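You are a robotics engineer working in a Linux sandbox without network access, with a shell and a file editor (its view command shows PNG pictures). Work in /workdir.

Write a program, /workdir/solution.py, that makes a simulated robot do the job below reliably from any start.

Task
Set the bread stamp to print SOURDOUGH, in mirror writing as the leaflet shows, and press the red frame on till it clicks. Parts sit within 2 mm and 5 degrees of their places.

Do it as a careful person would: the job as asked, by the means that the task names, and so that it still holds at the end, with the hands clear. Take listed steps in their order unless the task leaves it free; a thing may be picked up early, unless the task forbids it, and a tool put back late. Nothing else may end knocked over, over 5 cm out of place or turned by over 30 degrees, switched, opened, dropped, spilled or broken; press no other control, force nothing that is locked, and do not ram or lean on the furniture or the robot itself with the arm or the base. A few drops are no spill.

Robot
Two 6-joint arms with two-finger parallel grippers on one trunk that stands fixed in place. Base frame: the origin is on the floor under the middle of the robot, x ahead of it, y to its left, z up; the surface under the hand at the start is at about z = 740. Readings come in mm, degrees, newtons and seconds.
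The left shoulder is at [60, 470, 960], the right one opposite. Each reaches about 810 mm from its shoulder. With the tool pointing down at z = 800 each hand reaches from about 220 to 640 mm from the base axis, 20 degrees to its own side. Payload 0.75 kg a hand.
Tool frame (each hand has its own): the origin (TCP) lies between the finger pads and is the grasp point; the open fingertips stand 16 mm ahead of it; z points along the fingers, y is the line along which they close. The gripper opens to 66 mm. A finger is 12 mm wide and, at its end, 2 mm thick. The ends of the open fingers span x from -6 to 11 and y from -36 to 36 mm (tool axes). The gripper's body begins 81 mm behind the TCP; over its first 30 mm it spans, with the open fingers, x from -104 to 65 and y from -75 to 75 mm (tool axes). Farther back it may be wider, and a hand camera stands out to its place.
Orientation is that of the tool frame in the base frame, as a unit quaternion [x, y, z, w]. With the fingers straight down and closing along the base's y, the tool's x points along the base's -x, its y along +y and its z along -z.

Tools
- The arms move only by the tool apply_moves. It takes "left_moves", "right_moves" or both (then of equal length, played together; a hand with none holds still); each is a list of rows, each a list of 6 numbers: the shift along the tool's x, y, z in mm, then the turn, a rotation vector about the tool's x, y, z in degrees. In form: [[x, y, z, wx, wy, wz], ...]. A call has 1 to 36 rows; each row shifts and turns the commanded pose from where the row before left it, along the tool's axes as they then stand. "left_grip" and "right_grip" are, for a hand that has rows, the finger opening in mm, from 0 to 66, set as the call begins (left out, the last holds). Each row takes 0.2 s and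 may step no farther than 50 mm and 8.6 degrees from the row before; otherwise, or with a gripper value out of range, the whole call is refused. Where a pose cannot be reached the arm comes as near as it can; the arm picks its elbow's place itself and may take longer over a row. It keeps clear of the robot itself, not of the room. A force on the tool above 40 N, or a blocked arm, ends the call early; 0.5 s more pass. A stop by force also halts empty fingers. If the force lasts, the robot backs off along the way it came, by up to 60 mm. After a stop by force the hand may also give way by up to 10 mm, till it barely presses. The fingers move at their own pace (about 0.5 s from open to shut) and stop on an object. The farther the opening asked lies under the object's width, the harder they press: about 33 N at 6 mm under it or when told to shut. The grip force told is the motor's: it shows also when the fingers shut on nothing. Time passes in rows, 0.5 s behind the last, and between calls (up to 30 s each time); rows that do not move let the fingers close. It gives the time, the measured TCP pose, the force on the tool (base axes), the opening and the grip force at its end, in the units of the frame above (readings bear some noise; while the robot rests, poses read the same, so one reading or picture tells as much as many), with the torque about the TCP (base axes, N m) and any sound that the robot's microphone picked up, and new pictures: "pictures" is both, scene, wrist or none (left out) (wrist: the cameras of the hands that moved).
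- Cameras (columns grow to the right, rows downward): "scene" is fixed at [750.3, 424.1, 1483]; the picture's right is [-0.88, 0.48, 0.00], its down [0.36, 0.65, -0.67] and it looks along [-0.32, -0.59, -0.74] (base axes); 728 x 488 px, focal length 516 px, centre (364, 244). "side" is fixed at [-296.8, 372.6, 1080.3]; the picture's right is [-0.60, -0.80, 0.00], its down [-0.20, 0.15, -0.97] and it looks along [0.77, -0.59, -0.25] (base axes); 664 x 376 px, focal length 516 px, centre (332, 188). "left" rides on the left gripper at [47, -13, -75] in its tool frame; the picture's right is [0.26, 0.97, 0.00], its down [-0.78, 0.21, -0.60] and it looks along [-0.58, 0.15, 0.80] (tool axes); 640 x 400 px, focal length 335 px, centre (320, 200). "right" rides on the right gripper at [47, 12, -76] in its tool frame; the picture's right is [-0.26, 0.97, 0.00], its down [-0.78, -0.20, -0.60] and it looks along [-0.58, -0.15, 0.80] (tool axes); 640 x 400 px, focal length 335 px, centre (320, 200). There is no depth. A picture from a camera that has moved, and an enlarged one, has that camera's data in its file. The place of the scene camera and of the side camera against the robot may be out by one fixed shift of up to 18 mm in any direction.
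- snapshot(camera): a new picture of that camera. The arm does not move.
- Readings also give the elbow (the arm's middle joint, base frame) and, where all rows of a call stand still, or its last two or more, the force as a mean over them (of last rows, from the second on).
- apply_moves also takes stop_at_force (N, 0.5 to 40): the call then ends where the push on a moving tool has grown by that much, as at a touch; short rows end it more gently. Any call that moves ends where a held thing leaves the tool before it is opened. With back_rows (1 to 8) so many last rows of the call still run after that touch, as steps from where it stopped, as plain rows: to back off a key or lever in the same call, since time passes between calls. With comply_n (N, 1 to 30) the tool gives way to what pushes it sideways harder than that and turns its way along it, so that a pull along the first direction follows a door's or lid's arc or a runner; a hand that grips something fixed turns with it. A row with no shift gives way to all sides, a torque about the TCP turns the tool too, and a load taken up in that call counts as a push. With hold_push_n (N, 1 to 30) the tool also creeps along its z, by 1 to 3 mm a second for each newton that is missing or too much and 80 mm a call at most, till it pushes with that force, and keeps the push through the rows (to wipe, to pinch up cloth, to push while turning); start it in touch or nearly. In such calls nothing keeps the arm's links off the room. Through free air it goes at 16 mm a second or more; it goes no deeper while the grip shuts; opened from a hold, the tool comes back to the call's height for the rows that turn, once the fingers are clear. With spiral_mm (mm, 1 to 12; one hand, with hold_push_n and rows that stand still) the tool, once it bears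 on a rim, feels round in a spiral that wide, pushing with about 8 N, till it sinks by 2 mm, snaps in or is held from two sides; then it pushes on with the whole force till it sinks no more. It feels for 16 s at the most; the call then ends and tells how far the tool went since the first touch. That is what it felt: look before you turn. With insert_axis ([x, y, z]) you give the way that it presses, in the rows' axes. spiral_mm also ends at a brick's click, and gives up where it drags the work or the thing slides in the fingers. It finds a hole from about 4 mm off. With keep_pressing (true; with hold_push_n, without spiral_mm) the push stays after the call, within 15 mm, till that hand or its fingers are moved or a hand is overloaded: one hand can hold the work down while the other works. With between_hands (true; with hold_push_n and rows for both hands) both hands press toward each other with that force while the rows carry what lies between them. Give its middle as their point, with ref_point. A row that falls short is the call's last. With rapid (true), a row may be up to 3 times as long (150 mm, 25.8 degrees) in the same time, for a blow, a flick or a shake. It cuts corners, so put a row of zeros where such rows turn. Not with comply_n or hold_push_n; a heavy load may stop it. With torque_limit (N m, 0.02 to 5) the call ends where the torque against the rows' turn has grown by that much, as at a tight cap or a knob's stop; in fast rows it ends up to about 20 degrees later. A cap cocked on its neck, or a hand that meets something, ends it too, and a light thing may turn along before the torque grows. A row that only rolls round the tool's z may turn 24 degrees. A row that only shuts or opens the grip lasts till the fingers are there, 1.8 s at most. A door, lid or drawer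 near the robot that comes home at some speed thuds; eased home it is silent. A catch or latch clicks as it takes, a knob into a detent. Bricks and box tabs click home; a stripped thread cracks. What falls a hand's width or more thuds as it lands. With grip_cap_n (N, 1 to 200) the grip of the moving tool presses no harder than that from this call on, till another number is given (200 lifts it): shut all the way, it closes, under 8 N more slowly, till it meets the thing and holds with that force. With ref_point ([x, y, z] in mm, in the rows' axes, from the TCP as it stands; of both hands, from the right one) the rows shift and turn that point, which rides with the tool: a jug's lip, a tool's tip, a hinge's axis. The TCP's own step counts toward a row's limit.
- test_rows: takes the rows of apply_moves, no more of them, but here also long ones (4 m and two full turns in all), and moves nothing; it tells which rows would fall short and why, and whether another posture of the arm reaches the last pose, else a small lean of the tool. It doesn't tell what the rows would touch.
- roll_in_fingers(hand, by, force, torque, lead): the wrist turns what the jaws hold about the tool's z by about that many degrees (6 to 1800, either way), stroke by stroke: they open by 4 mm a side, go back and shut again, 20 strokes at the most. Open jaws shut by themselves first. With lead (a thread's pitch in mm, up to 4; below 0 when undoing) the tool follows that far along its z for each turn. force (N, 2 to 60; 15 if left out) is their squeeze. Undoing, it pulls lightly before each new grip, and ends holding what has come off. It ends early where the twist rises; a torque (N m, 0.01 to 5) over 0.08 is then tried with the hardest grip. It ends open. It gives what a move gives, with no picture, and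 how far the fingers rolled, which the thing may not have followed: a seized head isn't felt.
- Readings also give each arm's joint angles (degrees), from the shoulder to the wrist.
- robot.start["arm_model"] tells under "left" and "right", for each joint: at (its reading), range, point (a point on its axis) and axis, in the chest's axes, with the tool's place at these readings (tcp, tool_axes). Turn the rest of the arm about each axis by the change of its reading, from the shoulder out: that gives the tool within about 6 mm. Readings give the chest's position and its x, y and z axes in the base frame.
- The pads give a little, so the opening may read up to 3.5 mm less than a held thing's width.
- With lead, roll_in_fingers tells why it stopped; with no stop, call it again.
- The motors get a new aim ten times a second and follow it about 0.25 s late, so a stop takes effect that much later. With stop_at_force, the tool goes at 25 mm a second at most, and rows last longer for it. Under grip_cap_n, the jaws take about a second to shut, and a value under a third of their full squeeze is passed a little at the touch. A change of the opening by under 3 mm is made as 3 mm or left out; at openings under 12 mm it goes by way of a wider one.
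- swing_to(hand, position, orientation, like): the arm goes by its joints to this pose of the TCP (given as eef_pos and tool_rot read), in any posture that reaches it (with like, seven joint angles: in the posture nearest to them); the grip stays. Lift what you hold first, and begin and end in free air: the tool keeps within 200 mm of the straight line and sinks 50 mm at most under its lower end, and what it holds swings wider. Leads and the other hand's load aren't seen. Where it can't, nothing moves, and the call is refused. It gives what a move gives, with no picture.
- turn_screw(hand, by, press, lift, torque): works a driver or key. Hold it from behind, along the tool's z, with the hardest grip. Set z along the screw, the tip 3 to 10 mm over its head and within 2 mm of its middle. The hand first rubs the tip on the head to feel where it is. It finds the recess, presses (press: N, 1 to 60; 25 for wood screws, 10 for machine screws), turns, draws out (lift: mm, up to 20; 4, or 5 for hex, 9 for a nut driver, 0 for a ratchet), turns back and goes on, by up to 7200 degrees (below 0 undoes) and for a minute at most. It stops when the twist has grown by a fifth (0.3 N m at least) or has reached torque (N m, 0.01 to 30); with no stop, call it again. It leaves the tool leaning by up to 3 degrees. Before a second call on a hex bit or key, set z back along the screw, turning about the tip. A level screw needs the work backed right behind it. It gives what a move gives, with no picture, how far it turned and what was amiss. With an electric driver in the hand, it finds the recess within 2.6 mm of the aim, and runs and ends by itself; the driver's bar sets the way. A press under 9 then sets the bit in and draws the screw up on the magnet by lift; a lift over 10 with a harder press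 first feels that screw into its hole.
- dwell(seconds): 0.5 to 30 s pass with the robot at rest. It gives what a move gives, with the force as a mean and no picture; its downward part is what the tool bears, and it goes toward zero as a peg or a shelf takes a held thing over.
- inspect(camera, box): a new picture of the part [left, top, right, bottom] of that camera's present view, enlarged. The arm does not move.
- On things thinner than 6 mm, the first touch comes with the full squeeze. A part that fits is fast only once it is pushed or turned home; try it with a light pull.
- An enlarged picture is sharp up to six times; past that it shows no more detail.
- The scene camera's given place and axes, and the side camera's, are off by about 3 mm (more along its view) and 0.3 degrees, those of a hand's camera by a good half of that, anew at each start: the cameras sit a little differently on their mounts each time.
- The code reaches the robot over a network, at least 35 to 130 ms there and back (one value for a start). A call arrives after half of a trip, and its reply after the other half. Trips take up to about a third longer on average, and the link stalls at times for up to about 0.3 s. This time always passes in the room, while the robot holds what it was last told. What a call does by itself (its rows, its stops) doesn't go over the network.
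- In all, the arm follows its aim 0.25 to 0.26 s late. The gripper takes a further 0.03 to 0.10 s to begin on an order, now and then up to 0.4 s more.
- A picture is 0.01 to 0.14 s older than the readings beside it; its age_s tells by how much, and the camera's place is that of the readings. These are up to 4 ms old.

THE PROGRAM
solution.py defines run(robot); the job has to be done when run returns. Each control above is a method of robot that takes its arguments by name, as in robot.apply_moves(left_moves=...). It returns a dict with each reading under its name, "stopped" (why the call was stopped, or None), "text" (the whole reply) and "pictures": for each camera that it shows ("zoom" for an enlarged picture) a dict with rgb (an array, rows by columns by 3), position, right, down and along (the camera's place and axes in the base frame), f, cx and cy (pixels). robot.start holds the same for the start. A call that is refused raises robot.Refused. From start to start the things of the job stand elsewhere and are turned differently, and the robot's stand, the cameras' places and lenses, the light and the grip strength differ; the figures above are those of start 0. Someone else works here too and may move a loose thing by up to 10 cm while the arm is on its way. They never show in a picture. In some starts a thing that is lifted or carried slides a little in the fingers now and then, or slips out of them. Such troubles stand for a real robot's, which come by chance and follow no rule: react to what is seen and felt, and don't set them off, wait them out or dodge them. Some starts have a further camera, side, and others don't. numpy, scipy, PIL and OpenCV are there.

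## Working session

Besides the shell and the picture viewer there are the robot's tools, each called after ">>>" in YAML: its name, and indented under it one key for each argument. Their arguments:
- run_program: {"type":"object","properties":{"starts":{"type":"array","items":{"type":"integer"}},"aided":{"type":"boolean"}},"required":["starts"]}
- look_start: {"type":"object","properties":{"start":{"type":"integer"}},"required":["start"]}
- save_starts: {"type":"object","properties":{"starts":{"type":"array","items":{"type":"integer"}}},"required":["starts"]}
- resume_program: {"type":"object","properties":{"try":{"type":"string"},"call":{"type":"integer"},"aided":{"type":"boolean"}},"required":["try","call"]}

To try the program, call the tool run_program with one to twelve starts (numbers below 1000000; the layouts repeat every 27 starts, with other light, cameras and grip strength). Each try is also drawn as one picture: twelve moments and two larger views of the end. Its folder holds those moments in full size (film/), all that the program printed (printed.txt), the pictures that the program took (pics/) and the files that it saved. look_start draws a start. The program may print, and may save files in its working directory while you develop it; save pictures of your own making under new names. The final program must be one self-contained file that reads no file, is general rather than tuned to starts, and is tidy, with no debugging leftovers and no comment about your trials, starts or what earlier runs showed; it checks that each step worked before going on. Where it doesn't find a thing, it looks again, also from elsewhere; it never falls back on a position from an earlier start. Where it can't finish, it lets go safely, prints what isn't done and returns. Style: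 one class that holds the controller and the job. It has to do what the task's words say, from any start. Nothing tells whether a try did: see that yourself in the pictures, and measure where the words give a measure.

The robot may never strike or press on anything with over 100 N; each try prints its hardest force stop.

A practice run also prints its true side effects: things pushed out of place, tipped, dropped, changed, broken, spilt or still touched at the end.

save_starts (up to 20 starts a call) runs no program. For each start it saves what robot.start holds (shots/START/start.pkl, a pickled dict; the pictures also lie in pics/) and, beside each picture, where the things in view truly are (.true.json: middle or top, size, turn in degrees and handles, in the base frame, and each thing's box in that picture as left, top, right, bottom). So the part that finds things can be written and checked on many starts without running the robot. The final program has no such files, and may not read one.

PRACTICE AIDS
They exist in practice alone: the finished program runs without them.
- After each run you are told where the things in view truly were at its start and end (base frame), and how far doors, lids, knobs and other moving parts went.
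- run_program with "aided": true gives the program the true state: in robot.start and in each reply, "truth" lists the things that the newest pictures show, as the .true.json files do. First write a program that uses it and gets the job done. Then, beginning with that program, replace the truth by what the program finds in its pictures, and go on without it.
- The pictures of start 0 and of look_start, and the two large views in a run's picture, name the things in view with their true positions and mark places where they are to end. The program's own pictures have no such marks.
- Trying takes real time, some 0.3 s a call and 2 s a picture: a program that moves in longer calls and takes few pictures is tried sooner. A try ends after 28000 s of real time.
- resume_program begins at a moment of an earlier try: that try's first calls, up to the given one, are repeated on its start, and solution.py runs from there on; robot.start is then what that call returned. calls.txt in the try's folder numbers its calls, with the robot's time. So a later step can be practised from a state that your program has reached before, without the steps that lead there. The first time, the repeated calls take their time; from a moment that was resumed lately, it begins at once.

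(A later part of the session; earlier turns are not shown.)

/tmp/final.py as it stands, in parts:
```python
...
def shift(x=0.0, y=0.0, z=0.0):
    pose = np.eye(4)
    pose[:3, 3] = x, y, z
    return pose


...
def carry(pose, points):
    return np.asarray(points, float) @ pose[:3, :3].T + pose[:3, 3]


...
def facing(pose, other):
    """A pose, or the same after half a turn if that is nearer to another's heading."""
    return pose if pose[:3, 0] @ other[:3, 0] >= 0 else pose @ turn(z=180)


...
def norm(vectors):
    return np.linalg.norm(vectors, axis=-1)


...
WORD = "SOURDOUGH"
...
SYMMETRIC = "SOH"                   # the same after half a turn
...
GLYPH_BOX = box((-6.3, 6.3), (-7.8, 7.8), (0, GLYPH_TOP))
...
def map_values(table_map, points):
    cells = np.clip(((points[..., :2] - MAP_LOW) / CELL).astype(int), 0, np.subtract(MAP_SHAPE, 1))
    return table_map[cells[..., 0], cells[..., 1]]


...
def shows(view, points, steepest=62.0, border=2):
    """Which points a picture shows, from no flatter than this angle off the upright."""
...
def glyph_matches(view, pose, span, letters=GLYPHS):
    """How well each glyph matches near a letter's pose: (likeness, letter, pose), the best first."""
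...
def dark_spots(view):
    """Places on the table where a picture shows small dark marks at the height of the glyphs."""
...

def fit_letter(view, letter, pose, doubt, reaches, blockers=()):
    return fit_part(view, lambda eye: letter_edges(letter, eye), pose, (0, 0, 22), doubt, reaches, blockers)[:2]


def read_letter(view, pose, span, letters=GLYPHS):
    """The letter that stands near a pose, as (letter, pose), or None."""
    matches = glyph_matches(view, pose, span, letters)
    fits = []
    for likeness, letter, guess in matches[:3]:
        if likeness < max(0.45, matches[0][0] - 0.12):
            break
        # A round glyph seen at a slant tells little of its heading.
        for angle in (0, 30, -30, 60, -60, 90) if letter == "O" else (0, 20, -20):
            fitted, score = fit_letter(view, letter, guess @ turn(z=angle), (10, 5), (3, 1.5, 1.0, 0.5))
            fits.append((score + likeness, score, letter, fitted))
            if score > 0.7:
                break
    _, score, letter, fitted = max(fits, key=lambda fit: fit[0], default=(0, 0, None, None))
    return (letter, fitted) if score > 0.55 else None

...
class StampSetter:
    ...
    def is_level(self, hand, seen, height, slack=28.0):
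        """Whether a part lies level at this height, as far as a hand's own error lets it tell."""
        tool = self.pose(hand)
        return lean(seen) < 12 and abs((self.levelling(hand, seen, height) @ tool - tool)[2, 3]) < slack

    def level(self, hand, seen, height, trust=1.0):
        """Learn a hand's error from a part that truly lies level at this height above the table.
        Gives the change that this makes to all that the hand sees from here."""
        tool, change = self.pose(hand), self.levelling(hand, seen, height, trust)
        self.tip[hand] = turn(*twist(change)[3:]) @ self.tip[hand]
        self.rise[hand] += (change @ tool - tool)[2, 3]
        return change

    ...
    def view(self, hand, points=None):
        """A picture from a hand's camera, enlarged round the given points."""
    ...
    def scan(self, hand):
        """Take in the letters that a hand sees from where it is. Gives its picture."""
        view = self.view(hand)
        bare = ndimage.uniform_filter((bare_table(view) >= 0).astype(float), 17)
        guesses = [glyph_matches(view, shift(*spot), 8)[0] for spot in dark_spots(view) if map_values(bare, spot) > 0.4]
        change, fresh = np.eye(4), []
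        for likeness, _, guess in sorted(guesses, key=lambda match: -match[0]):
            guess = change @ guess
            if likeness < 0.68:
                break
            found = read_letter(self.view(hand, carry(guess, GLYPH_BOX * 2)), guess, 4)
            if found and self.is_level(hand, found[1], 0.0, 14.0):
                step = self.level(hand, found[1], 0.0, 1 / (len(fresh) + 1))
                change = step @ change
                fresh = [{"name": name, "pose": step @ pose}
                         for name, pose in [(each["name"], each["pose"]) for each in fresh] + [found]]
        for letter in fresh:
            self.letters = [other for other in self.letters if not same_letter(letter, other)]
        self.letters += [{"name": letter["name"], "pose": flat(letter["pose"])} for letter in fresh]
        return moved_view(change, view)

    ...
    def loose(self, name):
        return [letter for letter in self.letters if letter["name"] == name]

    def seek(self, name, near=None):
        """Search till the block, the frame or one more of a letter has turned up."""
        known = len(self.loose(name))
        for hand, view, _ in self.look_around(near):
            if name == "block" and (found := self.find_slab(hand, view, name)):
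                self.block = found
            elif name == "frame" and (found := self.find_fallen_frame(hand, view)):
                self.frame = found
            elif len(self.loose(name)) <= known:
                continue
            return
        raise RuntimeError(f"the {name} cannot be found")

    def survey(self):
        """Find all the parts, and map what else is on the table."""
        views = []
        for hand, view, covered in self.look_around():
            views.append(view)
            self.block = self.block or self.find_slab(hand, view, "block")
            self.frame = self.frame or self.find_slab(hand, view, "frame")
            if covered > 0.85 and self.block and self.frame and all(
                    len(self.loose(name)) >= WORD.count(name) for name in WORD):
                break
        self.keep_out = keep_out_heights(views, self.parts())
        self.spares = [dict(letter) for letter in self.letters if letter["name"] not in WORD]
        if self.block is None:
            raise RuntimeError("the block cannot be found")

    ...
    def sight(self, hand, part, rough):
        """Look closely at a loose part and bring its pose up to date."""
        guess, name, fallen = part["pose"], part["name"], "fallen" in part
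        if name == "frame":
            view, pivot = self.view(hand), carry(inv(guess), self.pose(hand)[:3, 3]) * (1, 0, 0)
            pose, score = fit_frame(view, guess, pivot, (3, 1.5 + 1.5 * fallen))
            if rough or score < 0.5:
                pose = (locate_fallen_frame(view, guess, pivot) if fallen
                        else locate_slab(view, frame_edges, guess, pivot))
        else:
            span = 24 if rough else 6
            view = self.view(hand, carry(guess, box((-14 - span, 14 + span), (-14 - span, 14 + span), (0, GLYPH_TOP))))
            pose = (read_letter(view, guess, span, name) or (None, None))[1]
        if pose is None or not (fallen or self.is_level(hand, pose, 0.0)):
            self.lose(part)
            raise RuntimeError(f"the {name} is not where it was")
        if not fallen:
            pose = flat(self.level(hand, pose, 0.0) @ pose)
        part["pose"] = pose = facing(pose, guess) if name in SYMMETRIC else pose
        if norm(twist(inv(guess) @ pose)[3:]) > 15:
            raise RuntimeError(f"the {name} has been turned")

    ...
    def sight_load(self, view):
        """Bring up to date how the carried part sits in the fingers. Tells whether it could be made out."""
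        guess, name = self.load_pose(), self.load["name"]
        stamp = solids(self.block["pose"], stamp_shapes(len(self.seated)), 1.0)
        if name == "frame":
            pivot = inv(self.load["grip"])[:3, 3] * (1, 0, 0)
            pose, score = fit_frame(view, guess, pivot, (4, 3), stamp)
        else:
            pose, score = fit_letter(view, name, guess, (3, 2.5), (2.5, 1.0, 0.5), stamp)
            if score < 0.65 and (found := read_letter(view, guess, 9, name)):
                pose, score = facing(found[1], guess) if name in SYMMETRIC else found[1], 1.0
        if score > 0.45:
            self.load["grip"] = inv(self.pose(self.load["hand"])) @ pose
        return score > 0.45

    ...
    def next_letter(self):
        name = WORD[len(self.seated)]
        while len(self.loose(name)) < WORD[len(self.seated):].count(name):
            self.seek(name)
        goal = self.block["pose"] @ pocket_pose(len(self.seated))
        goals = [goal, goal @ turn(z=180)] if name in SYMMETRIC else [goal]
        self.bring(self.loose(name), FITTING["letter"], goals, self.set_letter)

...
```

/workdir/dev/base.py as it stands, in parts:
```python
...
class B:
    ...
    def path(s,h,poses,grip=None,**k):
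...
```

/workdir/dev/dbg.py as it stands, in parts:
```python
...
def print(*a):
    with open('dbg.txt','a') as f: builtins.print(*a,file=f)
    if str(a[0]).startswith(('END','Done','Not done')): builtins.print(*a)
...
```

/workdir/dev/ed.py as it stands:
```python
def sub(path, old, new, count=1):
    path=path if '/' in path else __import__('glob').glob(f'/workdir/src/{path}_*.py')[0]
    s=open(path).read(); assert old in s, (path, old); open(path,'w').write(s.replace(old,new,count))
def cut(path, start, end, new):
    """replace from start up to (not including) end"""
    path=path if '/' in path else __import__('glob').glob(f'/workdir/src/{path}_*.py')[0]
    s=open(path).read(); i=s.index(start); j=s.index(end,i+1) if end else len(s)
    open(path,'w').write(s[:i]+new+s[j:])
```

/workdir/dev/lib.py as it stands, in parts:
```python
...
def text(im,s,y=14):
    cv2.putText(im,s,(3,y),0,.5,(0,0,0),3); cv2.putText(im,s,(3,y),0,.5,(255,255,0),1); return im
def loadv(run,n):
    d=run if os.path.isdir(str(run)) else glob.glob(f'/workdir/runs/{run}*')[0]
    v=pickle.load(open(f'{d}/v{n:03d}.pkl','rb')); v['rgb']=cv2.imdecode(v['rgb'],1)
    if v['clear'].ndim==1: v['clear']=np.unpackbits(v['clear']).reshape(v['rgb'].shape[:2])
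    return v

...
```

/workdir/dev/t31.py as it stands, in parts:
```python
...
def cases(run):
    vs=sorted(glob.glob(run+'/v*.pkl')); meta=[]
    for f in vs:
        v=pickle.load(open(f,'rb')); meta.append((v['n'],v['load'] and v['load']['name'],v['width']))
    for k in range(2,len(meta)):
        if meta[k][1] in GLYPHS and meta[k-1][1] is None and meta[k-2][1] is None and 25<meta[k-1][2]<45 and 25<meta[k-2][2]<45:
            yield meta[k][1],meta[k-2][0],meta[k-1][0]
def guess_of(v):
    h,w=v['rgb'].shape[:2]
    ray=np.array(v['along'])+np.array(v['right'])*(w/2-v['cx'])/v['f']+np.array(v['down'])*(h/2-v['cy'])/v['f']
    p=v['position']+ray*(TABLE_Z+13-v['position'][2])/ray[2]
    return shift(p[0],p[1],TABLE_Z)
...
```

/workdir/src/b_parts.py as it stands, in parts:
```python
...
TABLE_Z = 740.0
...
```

View /tmp/s104.png

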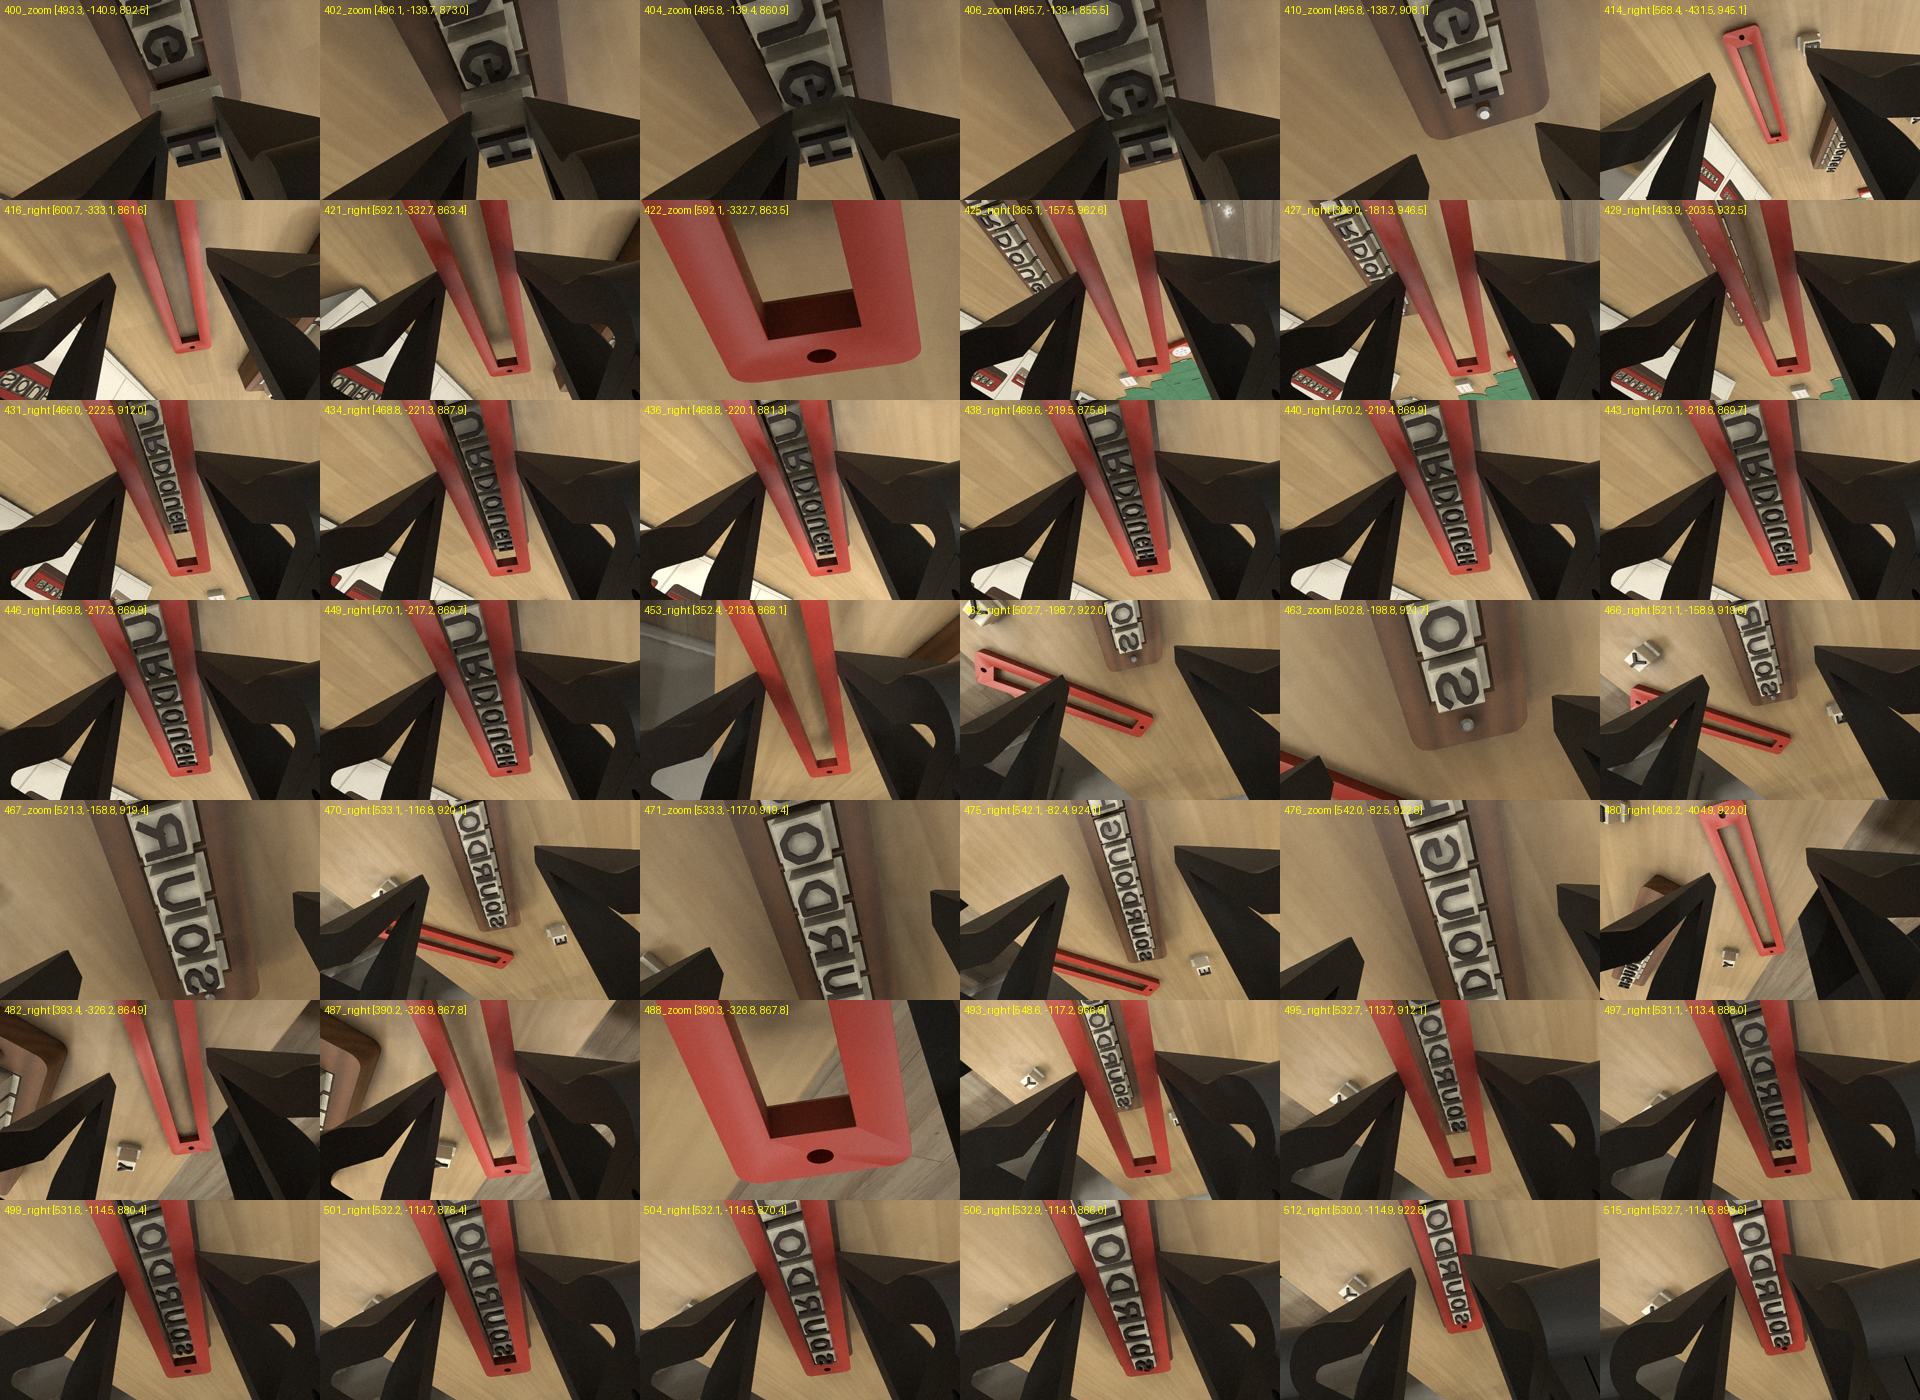

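```bash
cd /workdir && python3 - <<'E'
exec(open('dev/ed.py').read())
sub('f','''    """The letter that stands near a pose, as (letter, pose), or None."""''','''    """The letter that stands near a pose and its own pose, or None for both."""''')
sub('f','''    return (letter, fitted) if score > 0.55 else None''','''    return (letter, fitted) if score > 0.55 else (None, None)''')
cut('h','''        guesses = [glyph_matches(view, shift(*spot), 8)[0]''','''        for letter in fresh:
            self.letters''','''        spots = [shift(*spot) for spot in dark_spots(view) if map_values(bare, spot) > 0.4]
        guesses = sorted((glyph_matches(view, spot, 14)[0] for spot in spots), key=lambda match: -match[0])
        change, fresh = np.eye(4), []
        for likeness, _, guess in guesses:
            guess = change @ guess
            if likeness < 0.68 or any(norm((guess - letter["pose"])[:2, 3]) < 12 for letter in fresh):
                continue
            close = self.view(hand, carry(guess, GLYPH_BOX * 2))
            name, pose = read_letter(close, guess, 4)
            if name and shows_glyph(close, pose) and self.is_level(hand, pose, 0.0, 14.0):
                fresh.append({"name": name, "pose": pose})
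                step = self.level(hand, pose, 0.0, 1 / len(fresh))
                change = step @ change
                fresh = [{**letter, "pose": step @ letter["pose"]} for letter in fresh]
''')
sub('f','''def fit_letter(view''','''def shows_glyph(view, pose):
    """Whether a picture shows the whole of a letter's glyph; a part of one may look like another."""
    return shows(view, carry(pose, GLYPH_BOX[GLYPH_BOX[:, 2] > 0]), 90).all()


def fit_letter(view''')
sub('h','''    def seek(self, name, near=None):
        """Search till the block, the frame or one more of a letter has turned up."""
        known = len(self.loose(name))
''','''    def lacks(self, name):
        """Whether none of a letter is known, or fewer than the rest of the word needs."""
        return len(self.loose(name)) < max(1, WORD[len(self.seated):].count(name))

    def seek(self, name, near=None):
        """Search till the block, the frame or enough of a letter has turned up."""
''')
sub('h','''            elif len(self.loose(name)) <= known:''','''            elif self.lacks(name):''')
sub('h','''            if covered > 0.85 and self.block and self.frame and all(
                    len(self.loose(name)) >= WORD.count(name) for name in WORD):''','''            if covered > 0.85 and self.block and self.frame and not any(map(self.lacks, WORD)):''')
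sub('h','''        while len(self.loose(name)) < WORD[len(self.seated):].count(name):
            self.seek(name)''','''        if self.lacks(name):
            self.seek(name)''')
sub('h','''            pose = (read_letter(view, guess, span, name) or (None, None))[1]
''','''            _, pose = read_letter(view, guess, span, name)
            if pose is not None and read_letter(view, pose, 3)[0] != name:      # another glyph fits it better
                pose = None
''')
sub('h','''            if score < 0.65 and (found := read_letter(view, guess, 9, name)):
                pose, score = facing(found[1], guess) if name in SYMMETRIC else found[1], 1.0''','''            if score < 0.65 and (found := read_letter(view, guess, 9, name)[1]) is not None:
                pose, score = facing(found, guess) if name in SYMMETRIC else found, 1.0''')
E
grep -n "read_letter" src/*.py; python3 dev/final.py /tmp/cand.py; diff solution.py /tmp/cand.py
```

```text
src/f_find.py:162:def read_letter(view, pose, span, letters=GLYPHS):
src/h_class.py:264:            name, pose = read_letter(close, guess, 4)
src/h_class.py:467:            _, pose = read_letter(view, guess, span, name)
src/h_class.py:468:            if pose is not None and read_letter(view, pose, 3)[0] != name:      # another glyph fits it better
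src/h_class.py:526:            if score < 0.65 and (found := read_letter(view, guess, 9, name)[1]) is not None:
unused ['run', '__init__']
1748 lines
781a782,786
> def shows_glyph(view, pose):
>     """Whether a picture shows the whole of a letter's glyph; a part of one may look like another."""
>     return shows(view, carry(pose, GLYPH_BOX[GLYPH_BOX[:, 2] > 0]), 90).all()
> 
> 
787c792
<     """The letter that stands near a pose, as (letter, pose), or None."""
---
>     """The letter that stands near a pose and its own pose, or None for both."""
800c805
<     return (letter, fitted) if score > 0.55 else None
---
>     return (letter, fitted) if score > 0.55 else (None, None)
1171c1176,1177
<         guesses = [glyph_matches(view, shift(*spot), 8)[0] for spot in dark_spots(view) if map_values(bare, spot) > 0.4]
---
>         spots = [shift(*spot) for spot in dark_spots(view) if map_values(bare, spot) > 0.4]
>         guesses = sorted((glyph_matches(view, spot, 14)[0] for spot in spots), key=lambda match: -match[0])
1173c1179
<         for likeness, _, guess in sorted(guesses, key=lambda match: -match[0]):
---
>         for likeness, _, guess in guesses:
1175,1179c1181,1187
<             if likeness < 0.68:
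<                 break
<             found = read_letter(self.view(hand, carry(guess, GLYPH_BOX * 2)), guess, 4)
<             if found and self.is_level(hand, found[1], 0.0, 14.0):
<                 step = self.level(hand, found[1], 0.0, 1 / (len(fresh) + 1))
---
>             if likeness < 0.68 or any(norm((guess - letter["pose"])[:2, 3]) < 12 for letter in fresh):
>                 continue
>             close = self.view(hand, carry(guess, GLYPH_BOX * 2))
>             name, pose = read_letter(close, guess, 4)
>             if name and shows_glyph(close, pose) and self.is_level(hand, pose, 0.0, 14.0):
>                 fresh.append({"name": name, "pose": pose})
>                 step = self.level(hand, pose, 0.0, 1 / len(fresh))
1181,1182c1189
<                 fresh = [{"name": name, "pose": step @ pose}
<                          for name, pose in [(each["name"], each["pose"]) for each in fresh] + [found]]
---
>                 fresh = [{**letter, "pose": step @ letter["pose"]} for letter in fresh]
1226a1234,1237
>     def lacks(self, name):
>         """Whether none of a letter is known, or fewer than the rest of the word needs."""
>         return len(self.loose(name)) < max(1, WORD[len(self.seated):].count(name))
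> 
1228,1229c1239
<         """Search till the block, the frame or one more of a letter has turned up."""
<         known = len(self.loose(name))
---
>         """Search till the block, the frame or enough of a letter has turned up."""
1235c1245
<             elif len(self.loose(name)) <= known:
---
>             elif self.lacks(name):
1247,1248c1257
<             if covered > 0.85 and self.block and self.frame and all(
<                     len(self.loose(name)) >= WORD.count(name) for name in WORD):
---
>             if covered > 0.85 and self.block and self.frame and not any(map(self.lacks, WORD)):
1375c1384,1386
<             pose = (read_letter(view, guess, span, name) or (None, None))[1]
---
>             _, pose = read_letter(view, guess, span, name)
>             if pose is not None and read_letter(view, pose, 3)[0] != name:      # another glyph fits it better
>                 pose = None
1431,1432c1442,1443
<             if score < 0.65 and (found := read_letter(view, guess, 9, name)):
<                 pose, score = facing(found[1], guess) if name in SYMMETRIC else found[1], 1.0
---
>             if score < 0.65 and (found := read_letter(view, guess, 9, name)[1]) is not None:
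>                 pose, score = facing(found, guess) if name in SYMMETRIC else found, 1.0
1601c1612
<         while len(self.loose(name)) < WORD[len(self.seated):].count(name):
---
>         if self.lacks(name):
```

```bash
cd /workdir && cat > dev/t35.py <<'E'
exec(open('/workdir/dev/t31.py').read().split("if __name__")[0])
import collections
from PIL import Image
if sys.argv[1]=='cut':
    v={k:(np.array(x) if isinstance(x,list) else x) for k,x in json.load(open('runs/042_start107/pics/054_zoom.json')).items()}
    v['rgb']=np.array(Image.open('runs/042_start107/pics/054_zoom.png').convert('RGB')); v['fingers']=[]; v['clear']=np.ones(v['rgb'].shape[:2],np.uint8)
    ray=v['along']+v['right']*(335-v['cx'])/v['f']+v['down']*(385-v['cy'])/v['f']
    p=v['position']+ray*(TABLE_Z+25-v['position'][2])/ray[2]
    name,pose=read_letter(v,shift(p[0],p[1],TABLE_Z),8); print('cut-off D read as',name,pose is not None and (pose[:2,3],bool(shows_glyph(v,pose))))
    sys.exit()
LIKE={'O':'DG','U':'DO','S':'G','G':'OS','D':'UO','H':'R','R':'H'}
c=collections.Counter()
for run in sys.argv[1:]:
    for name,a,b in cases(run):
        for kind,n in (('rough',a),('fine',b)):
            v=loadv(run,n)
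            for want in name+LIKE[name]*(kind=='rough'):
                _,pose=read_letter(v,guess_of(v),20,want)
                ok=pose is not None and read_letter(v,pose,3)[0]==want
                c[kind,want==name,'accepted' if ok else 'none' if pose is None else 'refused']+=1
                if ok!=(want==name) and pose is not None: print(run,n,name,want,ok,flush=True)
print(c)
E
export OMP_NUM_THREADS=1 OPENBLAS_NUM_THREADS=1
python3 dev/t35.py cut
(timeout 560 python3 dev/t35.py runs/040_* > /tmp/p1.txt 2>&1 &
timeout 560 python3 dev/t35.py runs/036_* > /tmp/p2.txt 2>&1; wait); cat /tmp/p1.txt /tmp/p2.txt
```

```text
cut-off D read as None False
Counter({('rough', False, 'refused'): 212, ('fine', True, 'accepted'): 135, ('rough', True, 'accepted'): 131, ('rough', False, 'none'): 11, ('rough', True, 'none'): 4})
Counter({('rough', False, 'refused'): 219, ('fine', True, 'accepted'): 137, ('rough', True, 'accepted'): 134, ('rough', False, 'none'): 7, ('rough', True, 'none'): 3})
```

```bash
cd /workdir && python3 dev/final.py && python3 -c "import solution" && cp solution.py dev/keep/final_043.py && cp -r src dev/keep/src_043
```

```text
unused ['run', '__init__']
1748 lines
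```

>>> run_program:
  starts: [107,81,88,91,92,87]

```text
start 107: the program ran to its end; ended at 558 s after 376 calls; force stops 0; side effects: none; picture: runs/043_start107/film.png
truly, at the start (base frame, mm): bread stamp block middle [436.0, -165.0, 758.0], turned -85.0 degrees; letter s block middle [366.0, -36.0, 753.0], turned -142.0 degrees; letter o block middle [451.0, 89.0, 753.0], turned 25.0 degrees; letter u block middle [363.0, -163.0, 753.0], turned 158.0 degrees; letter r block middle [601.0, -74.0, 753.0], turned 59.0 degrees; letter d block middle [290.0, -6.0, 753.0], turned 53.0 degrees; letter o block middle [346.0, 41.0, 753.0], turned -92.0 degrees; letter u block middle [286.0, 49.0, 753.0], turned -54.0 degrees; letter g block middle [351.0, -227.0, 753.0], turned 1.0 degrees; letter h block middle [479.0, 34.0, 753.0], turned 18.0 degrees; stamp frame middle [522.0, -157.0, 745.0], turned -88.0 degrees; thermometer middle [312.0, 205.0, 748.0], turned -82.0 degrees; letter y block middle [277.0, -155.0, 753.0], turned -85.0 degrees; letter e block middle [432.0, -335.0, 753.0], turned -98.0 degrees; green mailer right inner wall middle [352.0, 303.0, 741.0], turned to 0.0 degrees (shut 90.0, open 0.0); green mailer right wall top middle [352.0, 335.0, 741.0], turned to 0.0 degrees (shut 90.0, open 0.0)
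truly, at the end (base frame, mm): bread stamp block middle [440.0, -167.0, 758.0], turned -88.0 degrees; letter s block middle [444.0, -251.0, 774.0], turned 93.0 degrees; letter o block middle [439.0, -146.0, 774.0], turned -87.0 degrees; letter u block middle [442.0, -209.0, 774.0], turned -87.0 degrees; letter r block middle [441.0, -188.0, 774.0], turned -87.0 degrees; letter d block middle [440.0, -167.0, 774.0], turned -87.0 degrees; letter o block middle [443.0, -230.0, 774.0], turned 93.0 degrees; letter u block middle [438.0, -125.0, 774.0], turned -87.0 degrees; letter g block middle [437.0, -104.0, 774.0], turned -87.0 degrees; letter h block middle [436.0, -83.0, 774.0], turned 93.0 degrees; stamp frame middle [440.0, -167.0, 774.0], turned -88.0 degrees; green mailer right outer wall middle [352.0, 367.0, 741.0], turned to -0.0 degrees (shut 90.0, open 0.0); green mailer right wall top middle [352.0, 335.0, 741.0], turned to 0.0 degrees (shut 90.0, open 0.0); letter e block middle [432.0, -335.0, 753.0], turned -98.0 degrees; green mailer right inner wall middle [352.0, 303.0, 741.0], turned to 0.0 degrees (shut 90.0, open 0.0); green mailer right back ear middle [433.0, 376.0, 741.0], turned to 0.0 degrees (shut 90.0, open 0.0)
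truly, parts that move: green mailer right inner wall turns from 90 (shut) to 0 (open) degrees: 0 at the start, 0 to 0 on the way, 0 at the end; green mailer right wall top turns from 90 (shut) to 0 (open) degrees: 0 at the start, 0 to 0 on the way, 0 at the end; green mailer right outer wall turns from 90 (shut) to 0 (open) degrees: -0 at the start, -0 to -0 on the way, -0 at the end; green mailer right front ear turns from 90 (shut) to 0 (open) degrees: -0 at the start, -0 to -0 on the way, -0 at the end; green mailer front wall turns from 90 (shut) to 0 (open) degrees: 0 at the start, 0 to 0 on the way, 0 at the end; green mailer right back ear turns from 90 (shut) to 0 (open) degrees: 0 at the start, 0 to 0 on the way, 0 at the end
Setback: the O is not where it was
Done: the stamp prints SOURDOUGH, and the frame has clicked home.

start 81: the program ran to its end; ended at 627 s after 396 calls; force stops 0; side effects: none; picture: runs/043_start81/film.png
truly, at the start (base frame, mm): bread stamp block middle [479.0, -119.0, 758.0], turned -93.0 degrees; letter s block middle [495.0, 133.0, 753.0], turned -174.0 degrees; letter o block middle [345.0, -208.0, 753.0], turned 108.0 degrees; letter u block middle [320.0, -19.0, 753.0], turned 71.0 degrees; letter r block middle [412.0, -144.0, 753.0], turned 164.0 degrees; letter d block middle [557.0, 60.0, 753.0], turned -113.0 degrees; letter o block middle [380.0, -54.0, 753.0], turned 1.0 degrees; letter u block middle [419.0, -296.0, 753.0], turned 148.0 degrees; letter g block middle [306.0, -257.0, 753.0], turned -142.0 degrees; letter h block middle [384.0, 194.0, 753.0], turned -45.0 degrees; stamp frame middle [599.0, -123.0, 745.0], turned -94.0 degrees; letter y block middle [327.0, -105.0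, 753.0], turned -85.0 degrees; thermometer middle [362.0, 255.0, 748.0], turned -82.0 degrees; letter e block middle [482.0, -285.0, 753.0], turned -98.0 degrees; green mailer right inner wall middle [402.0, 353.0, 741.0], turned to 0.0 degrees (shut 90.0, open 0.0); salt box middle [537.0, 330.0, 748.0], turned -98.0 degrees
truly, at the end (base frame, mm): bread stamp block middle [483.0, -117.0, 758.0], turned -92.0 degrees; letter s block middle [480.0, -200.0, 774.0], turned -92.0 degrees; letter o block middle [481.0, -179.0, 774.0], turned -92.0 degrees; letter u block middle [484.0, -75.0, 774.0], turned -92.0 degrees; letter r block middle [482.0, -137.0, 774.0], turned -92.0 degrees; letter d block middle [482.0, -117.0, 774.0], turned -92.0 degrees; letter o block middle [483.0, -96.0, 774.0], turned -92.0 degrees; letter u block middle [481.0, -158.0, 774.0], turned -92.0 degrees; letter g block middle [484.0, -54.0, 774.0], turned -92.0 degrees; letter h block middle [485.0, -33.0, 774.0], turned 88.0 degrees; stamp frame middle [483.0, -117.0, 774.0], turned -92.0 degrees; green mailer right front ear middle [320.0, 426.0, 741.0], turned to -0.0 degrees (shut 90.0, open 0.0); green mailer right outer wall middle [402.0, 417.0, 741.0], turned to -0.0 degrees (shut 90.0, open 0.0); green mailer right wall top middle [402.0, 385.0, 741.0], turned to 0.0 degrees (shut 90.0, open 0.0); green mailer right inner wall middle [402.0, 353.0, 741.0], turned to 0.0 degrees (shut 90.0, open 0.0); green mailer front wall middle [319.0, 540.0, 741.0], turned to 0.0 degrees (shut 90.0, open 0.0)
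truly, parts that move: green mailer right inner wall turns from 90 (shut) to 0 (open) degrees: 0 at the start, 0 to 0 on the way, 0 at the end; green mailer right front ear turns from 90 (shut) to 0 (open) degrees: -0 at the start, -0 to -0 on the way, -0 at the end; green mailer right outer wall turns from 90 (shut) to 0 (open) degrees: -0 at the start, -0 to -0 on the way, -0 at the end; green mailer right wall top turns from 90 (shut) to 0 (open) degrees: 0 at the start, 0 to 0 on the way, 0 at the end; green mailer front wall turns from 90 (shut) to 0 (open) degrees: 0 at the start, 0 to 0 on the way, 0 at the end
Done: the stamp prints SOURDOUGH, and the frame has clicked home.

start 88: the program ran to its end; ended at 569 s after 405 calls; force stops 0; side effects: none; picture: runs/043_start88/film.png
truly, at the start (base frame, mm): bread stamp block middle [507.0, -187.0, 758.0], turned 166.0 degrees; letter s block middle [585.0, 9.0, 753.0], turned 92.0 degrees; letter o block middle [376.0, 44.0, 753.0], turned -79.0 degrees; letter u block middle [530.0, -291.0, 753.0], turned -103.0 degrees; letter r block middle [380.0, -81.0, 753.0], turned 97.0 degrees; letter d block middle [301.0, -240.0, 753.0], turned 124.0 degrees; letter o block middle [368.0, 144.0, 753.0], turned -139.0 degrees; letter u block middle [442.0, 6.0, 753.0], turned -100.0 degrees; letter g block middle [358.0, -254.0, 753.0], turned 35.0 degrees; letter h block middle [392.0, 3.0, 753.0], turned 0.0 degrees; stamp frame middle [518.0, 23.0, 745.0], turned 82.0 degrees; letter y block middle [327.0, -105.0, 753.0], turned -85.0 degrees; thermometer middle [362.0, 255.0, 748.0], turned -82.0 degrees; letter e block middle [482.0, -285.0, 753.0], turned -98.0 degrees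; green mailer right inner wall middle [401.0, 354.0, 741.0], turned to 0.0 degrees (shut 90.0, open 0.0); green mailer right wall top middle [401.0, 385.0, 741.0], turned to 0.0 degrees (shut 90.0, open 0.0)
truly, at the end (base frame, mm): bread stamp block middle [508.0, -186.0, 758.0], turned 165.0 degrees; letter s block middle [589.0, -207.0, 774.0], turned 165.0 degrees; letter o block middle [569.0, -201.0, 774.0], turned 165.0 degrees; letter u block middle [548.0, -196.0, 774.0], turned -15.0 degrees; letter r block middle [528.0, -191.0, 774.0], turned -15.0 degrees; letter d block middle [508.0, -186.0, 774.0], turned -15.0 degrees; letter o block middle [488.0, -180.0, 774.0], turned -15.0 degrees; letter u block middle [467.0, -175.0, 774.0], turned -15.0 degrees; letter g block middle [447.0, -170.0, 774.0], turned -15.0 degrees; letter h block middle [427.0, -164.0, 774.0], turned -15.0 degrees; stamp frame middle [508.0, -186.0, 774.0], turned -15.0 degrees; green mailer right front ear middle [320.0, 427.0, 741.0], turned to -0.0 degrees (shut 90.0, open 0.0); green mailer right outer wall middle [401.0, 418.0, 741.0], turned to -0.0 degrees (shut 90.0, open 0.0); green mailer right wall top middle [401.0, 385.0, 741.0], turned to 0.0 degrees (shut 90.0, open 0.0); green mailer right inner wall middle [401.0, 354.0, 741.0], turned to 0.0 degrees (shut 90.0, open 0.0); green mailer front wall middle [319.0, 540.0, 741.0], turned to 0.0 degrees (shut 90.0, open 0.0)
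truly, parts that move: green mailer right inner wall turns from 90 (shut) to 0 (open) degrees: 0 at the start, 0 to 0 on the way, 0 at the end; green mailer right wall top turns from 90 (shut) to 0 (open) degrees: 0 at the start, 0 to 0 on the way, 0 at the end; green mailer right front ear turns from 90 (shut) to 0 (open) degrees: -0 at the start, -0 to -0 on the way, -0 at the end; green mailer right outer wall turns from 90 (shut) to 0 (open) degrees: -0 at the start, -0 to -0 on the way, -0 at the end; green mailer front wall turns from 90 (shut) to 0 (open) degrees: 0 at the start, 0 to 0 on the way, 0 at the end
Setback: the S is not where it was
Done: the stamp prints SOURDOUGH, and the frame has clicked home.

start 91: the program ran to its end; ended at 550 s after 384 calls; force stops 0; side effects: none; picture: runs/043_start91/film.png
truly, at the start (base frame, mm): bread stamp block middle [496.0, -100.0, 758.0], turned -100.0 degrees; letter s block middle [381.0, -94.0, 753.0], turned -176.0 degrees; letter o block middle [405.0, -155.0, 753.0], turned 117.0 degrees; letter u block middle [465.0, -389.0, 753.0], turned -89.0 degrees; letter r block middle [437.0, -329.0, 753.0], turned -14.0 degrees; letter d block middle [383.0, -222.0, 753.0], turned 77.0 degrees; letter o block middle [351.0, -7.0, 753.0], turned -131.0 degrees; letter u block middle [480.0, 81.0, 753.0], turned -77.0 degrees; letter g block middle [298.0, -293.0, 753.0], turned -122.0 degrees; letter h block middle [334.0, -55.0, 753.0], turned -35.0 degrees; stamp frame middle [594.0, -148.0, 745.0], turned -90.0 degrees; letter y block middle [327.0, -155.0, 753.0], turned -85.0 degrees; letter e block middle [482.0, -335.0, 753.0], turned -98.0 degrees; thermometer middle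 [362.0, 205.0, 748.0], turned -82.0 degrees; green mailer right inner wall middle [402.0, 303.0, 741.0], turned to 0.0 degrees (shut 90.0, open 0.0); salt box middle [537.0, 280.0, 748.0], turned -98.0 degrees
truly, at the end (base frame, mm): bread stamp block middle [500.0, -99.0, 758.0], turned -99.0 degrees; letter s block middle [487.0, -182.0, 774.0], turned 81.0 degrees; letter o block middle [490.0, -161.0, 774.0], turned -99.0 degrees; letter u block middle [494.0, -140.0, 774.0], turned -99.0 degrees; letter r block middle [497.0, -119.0, 774.0], turned -99.0 degrees; letter d block middle [500.0, -99.0, 774.0], turned -99.0 degrees; letter o block middle [503.0, -78.0, 774.0], turned -99.0 degrees; letter u block middle [507.0, -57.0, 774.0], turned -99.0 degrees; letter g block middle [510.0, -37.0, 774.0], turned -99.0 degrees; letter h block middle [513.0, -16.0, 774.0], turned -99.0 degrees; stamp frame middle [500.0, -99.0, 774.0], turned -99.0 degrees; green mailer right outer wall middle [402.0, 367.0, 741.0], turned to -0.0 degrees (shut 90.0, open 0.0); green mailer middle [402.0, 490.0, 741.0], turned -90.0 degrees; green mailer right wall top middle [402.0, 335.0, 741.0], turned to 0.0 degrees (shut 90.0, open 0.0); green mailer right inner wall middle [402.0, 303.0, 741.0], turned to 0.0 degrees (shut 90.0, open 0.0); letter e block middle [482.0, -335.0, 753.0], turned -98.0 degrees
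truly, parts that move: green mailer right inner wall turns from 90 (shut) to 0 (open) degrees: 0 at the start, 0 to 0 on the way, 0 at the end; green mailer right outer wall turns from 90 (shut) to 0 (open) degrees: -0 at the start, -0 to -0 on the way, -0 at the end; green mailer right wall top turns from 90 (shut) to 0 (open) degrees: 0 at the start, 0 to 0 on the way, 0 at the end; green mailer right back ear turns from 90 (shut) to 0 (open) degrees: 0 at the start, 0 to 0 on the way, 0 at the end; green mailer right front ear turns from 90 (shut) to 0 (open) degrees: -0 at the start, -0 to -0 on the way, -0 at the end; green mailer front wall turns from 90 (shut) to 0 (open) degrees: 0 at the start, 0 to 0 on the way, 0 at the end
Done: the stamp prints SOURDOUGH, and the frame has clicked home.

start 92: the program ran to its end; ended at 681 s after 475 calls; force stops 0; side effects: none; picture: runs/043_start92/film.png
truly, at the start (base frame, mm): bread stamp block middle [442.0, -238.0, 758.0], turned -103.0 degrees; letter s block middle [446.0, 74.0, 753.0], turned -16.0 degrees; letter o block middle [475.0, -62.0, 753.0], turned 34.0 degrees; letter u block middle [369.0, -52.0, 753.0], turned -140.0 degrees; letter r block middle [405.0, 70.0, 753.0], turned 154.0 degrees; letter d block middle [332.0, -333.0, 753.0], turned 25.0 degrees; letter o block middle [645.0, -93.0, 753.0], turned 35.0 degrees; letter u block middle [608.0, -45.0, 753.0], turned 13.0 degrees; letter g block middle [290.0, -342.0, 753.0], turned -180.0 degrees; letter h block middle [284.0, -117.0, 753.0], turned -16.0 degrees; stamp frame middle [568.0, -247.0, 745.0], turned 97.0 degrees; letter e block middle [482.0, -385.0, 753.0], turned -98.0 degrees; letter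 y block middle [327.0, -205.0, 753.0], turned -85.0 degrees; thermometer middle [362.0, 155.0, 748.0], turned -82.0 degrees; green mailer right inner wall middle [402.0, 253.0, 741.0], turned to 0.0 degrees (shut 90.0, open 0.0); green mailer right wall top middle [402.0, 285.0, 741.0], turned to 0.0 degrees (shut 90.0, open 0.0)
truly, at the end (base frame, mm): bread stamp block middle [444.0, -237.0, 758.0], turned -104.0 degrees; letter s block middle [424.0, -319.0, 774.0], turned 76.0 degrees; letter o block middle [429.0, -298.0, 774.0], turned -104.0 degrees; letter u block middle [434.0, -278.0, 774.0], turned -104.0 degrees; letter r block middle [439.0, -258.0, 774.0], turned -104.0 degrees; letter d block middle [444.0, -237.0, 774.0], turned -104.0 degrees; letter o block middle [449.0, -217.0, 774.0], turned -104.0 degrees; letter u block middle [454.0, -196.0, 774.0], turned -104.0 degrees; letter g block middle [459.0, -176.0, 774.0], turned -104.0 degrees; letter h block middle [464.0, -156.0, 774.0], turned 76.0 degrees; stamp frame middle [444.0, -237.0, 774.0], turned 76.0 degrees; green mailer right front ear middle [320.0, 326.0, 741.0], turned to -0.0 degrees (shut 90.0, open 0.0); green mailer right outer wall middle [402.0, 317.0, 741.0], turned to -0.0 degrees (shut 90.0, open 0.0); letter e block middle [482.0, -385.0, 753.0], turned -98.0 degrees; green mailer right inner wall middle [402.0, 253.0, 741.0], turned to 0.0 degrees (shut 90.0, open 0.0); green mailer right back ear middle [483.0, 326.0, 741.0], turned to 0.0 degrees (shut 90.0, open 0.0)
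truly, parts that move: green mailer right inner wall turns from 90 (shut) to 0 (open) degrees: 0 at the start, 0 to 0 on the way, 0 at the end; green mailer right wall top turns from 90 (shut) to 0 (open) degrees: 0 at the start, 0 to 0 on the way, 0 at the end; green mailer front wall turns from 90 (shut) to 0 (open) degrees: 0 at the start, 0 to 0 on the way, 0 at the end; green mailer right front ear turns from 90 (shut) to 0 (open) degrees: -0 at the start, -0 to -0 on the way, -0 at the end; green mailer right outer wall turns from 90 (shut) to 0 (open) degrees: -0 at the start, -0 to -0 on the way, -0 at the end; green mailer right back ear turns from 90 (shut) to 0 (open) degrees: 0 at the start, 0 to 0 on the way, 0 at the end; green mailer right lid wing turns from 90 (shut) to 0 (open) degrees: 0 at the start, 0 to 0 on the way, 0 at the end; green mailer lid turns from 90 (shut) to 0 (open) degrees: -0 at the start, -0 to -0 on the way, -0 at the end
Setback: the S is not where it was
Done: the stamp prints SOURDOUGH, and the frame has clicked home.

start 87: the program ran to its end; ended at 667 s after 436 calls; force stops 0; side effects: none; picture: runs/043_start87/film.png
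truly, at the start (base frame, mm): bread stamp block middle [474.0, -91.0, 758.0], turned -89.0 degrees; letter s block middle [395.0, 174.0, 753.0], turned -93.0 degrees; letter o block middle [397.0, -63.0, 753.0], turned 172.0 degrees; letter u block middle [325.0, -398.0, 753.0], turned -113.0 degrees; letter r block middle [365.0, -168.0, 753.0], turned -177.0 degrees; letter d block middle [339.0, -56.0, 753.0], turned -40.0 degrees; letter o block middle [625.0, 85.0, 753.0], turned -179.0 degrees; letter u block middle [413.0, 62.0, 753.0], turned -51.0 degrees; letter g block middle [342.0, -235.0, 753.0], turned 38.0 degrees; letter h block middle [302.0, 175.0, 753.0], turned 58.0 degrees; stamp frame middle [586.0, -163.0, 745.0], turned 106.0 degrees; letter y block middle [327.0, -105.0, 753.0], turned -85.0 degrees; thermometer middle [362.0, 255.0, 748.0], turned -82.0 degrees; letter e block middle [482.0, -285.0, 753.0], turned -98.0 degrees; green mailer right inner wall middle [401.0, 354.0, 741.0], turned to 0.0 degrees (shut 90.0, open 0.0); salt box middle [537.0, 330.0, 748.0], turned -98.0 degrees
truly, at the end (base frame, mm): bread stamp block middle [473.0, -89.0, 758.0], turned -89.0 degrees; letter s block middle [473.0, -174.0, 774.0], turned 91.0 degrees; letter o block middle [473.0, -152.0, 774.0], turned 91.0 degrees; letter u block middle [473.0, -131.0, 774.0], turned -89.0 degrees; letter r block middle [473.0, -110.0, 774.0], turned -89.0 degrees; letter d block middle [472.0, -89.0, 774.0], turned -89.0 degrees; letter o block middle [472.0, -69.0, 774.0], turned -89.0 degrees; letter u block middle [472.0, -48.0, 774.0], turned -89.0 degrees; letter g block middle [472.0, -26.0, 774.0], turned -89.0 degrees; letter h block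 middle [472.0, -5.0, 774.0], turned 91.0 degrees; stamp frame middle [473.0, -89.0, 774.0], turned 91.0 degrees; green mailer right front ear middle [320.0, 427.0, 741.0], turned to -0.0 degrees (shut 90.0, open 0.0); green mailer right inner wall middle [401.0, 354.0, 741.0], turned to 0.0 degrees (shut 90.0, open 0.0); green mailer front wall middle [319.0, 540.0, 741.0], turned to 0.0 degrees (shut 90.0, open 0.0); green mailer middle [401.0, 540.0, 741.0], turned -90.0 degrees; green mailer right back ear middle [483.0, 427.0, 741.0], turned to 0.0 degrees (shut 90.0, open 0.0)
truly, parts that move: green mailer right inner wall turns from 90 (shut) to 0 (open) degrees: 0 at the start, 0 to 0 on the way, 0 at the end; green mailer right front ear turns from 90 (shut) to 0 (open) degrees: -0 at the start, -0 to -0 on the way, -0 at the end; green mailer right outer wall turns from 90 (shut) to 0 (open) degrees: -0 at the start, -0 to -0 on the way, -0 at the end; green mailer right wall top turns from 90 (shut) to 0 (open) degrees: 0 at the start, 0 to 0 on the way, 0 at the end; green mailer front wall turns from 90 (shut) to 0 (open) degrees: 0 at the start, 0 to 0 on the way, 0 at the end; green mailer right back ear turns from 90 (shut) to 0 (open) degrees: 0 at the start, 0 to 0 on the way, 0 at the end
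Done: the stamp prints SOURDOUGH, and the frame has clicked home.
```

```bash
cd /workdir && cat > dev/empty.py <<'E'
# the close picture that was taken right before each search
import sys,glob,json,os
from PIL import Image, ImageDraw
ims=[]
for run in sys.argv[1:]:
    if 'not where it was' not in open(run+'/printed.txt').read(): continue
    fs=[f for f in sorted(glob.glob(run+'/pics/*.png')) if not os.path.basename(f).startswith('000')]
    d=[json.load(open(f[:-3]+'json')) for f in fs]
    for k in range(len(fs)-1):
        if 'zoom' in fs[k] and d[k]['position'][2]<965 and 'zoom' not in fs[k+1] and d[k+1]['position'][2]>1015:
            for f in fs[k:k+2]:
                im=Image.open(f).convert('RGB').resize((480,300)); ImageDraw.Draw(im).text((4,4),f[5:],fill=(255,255,0)); ims.append(im)
sheet=Image.new('RGB',(4*480,300*((len(ims)+3)//4)))
for k,im in enumerate(ims): sheet.paste(im,(k%4*480,k//4*300))
sheet.save('/tmp/a.png'); print(len(ims))
E
python3 dev/empty.py runs/043_*
```

```text
8
```

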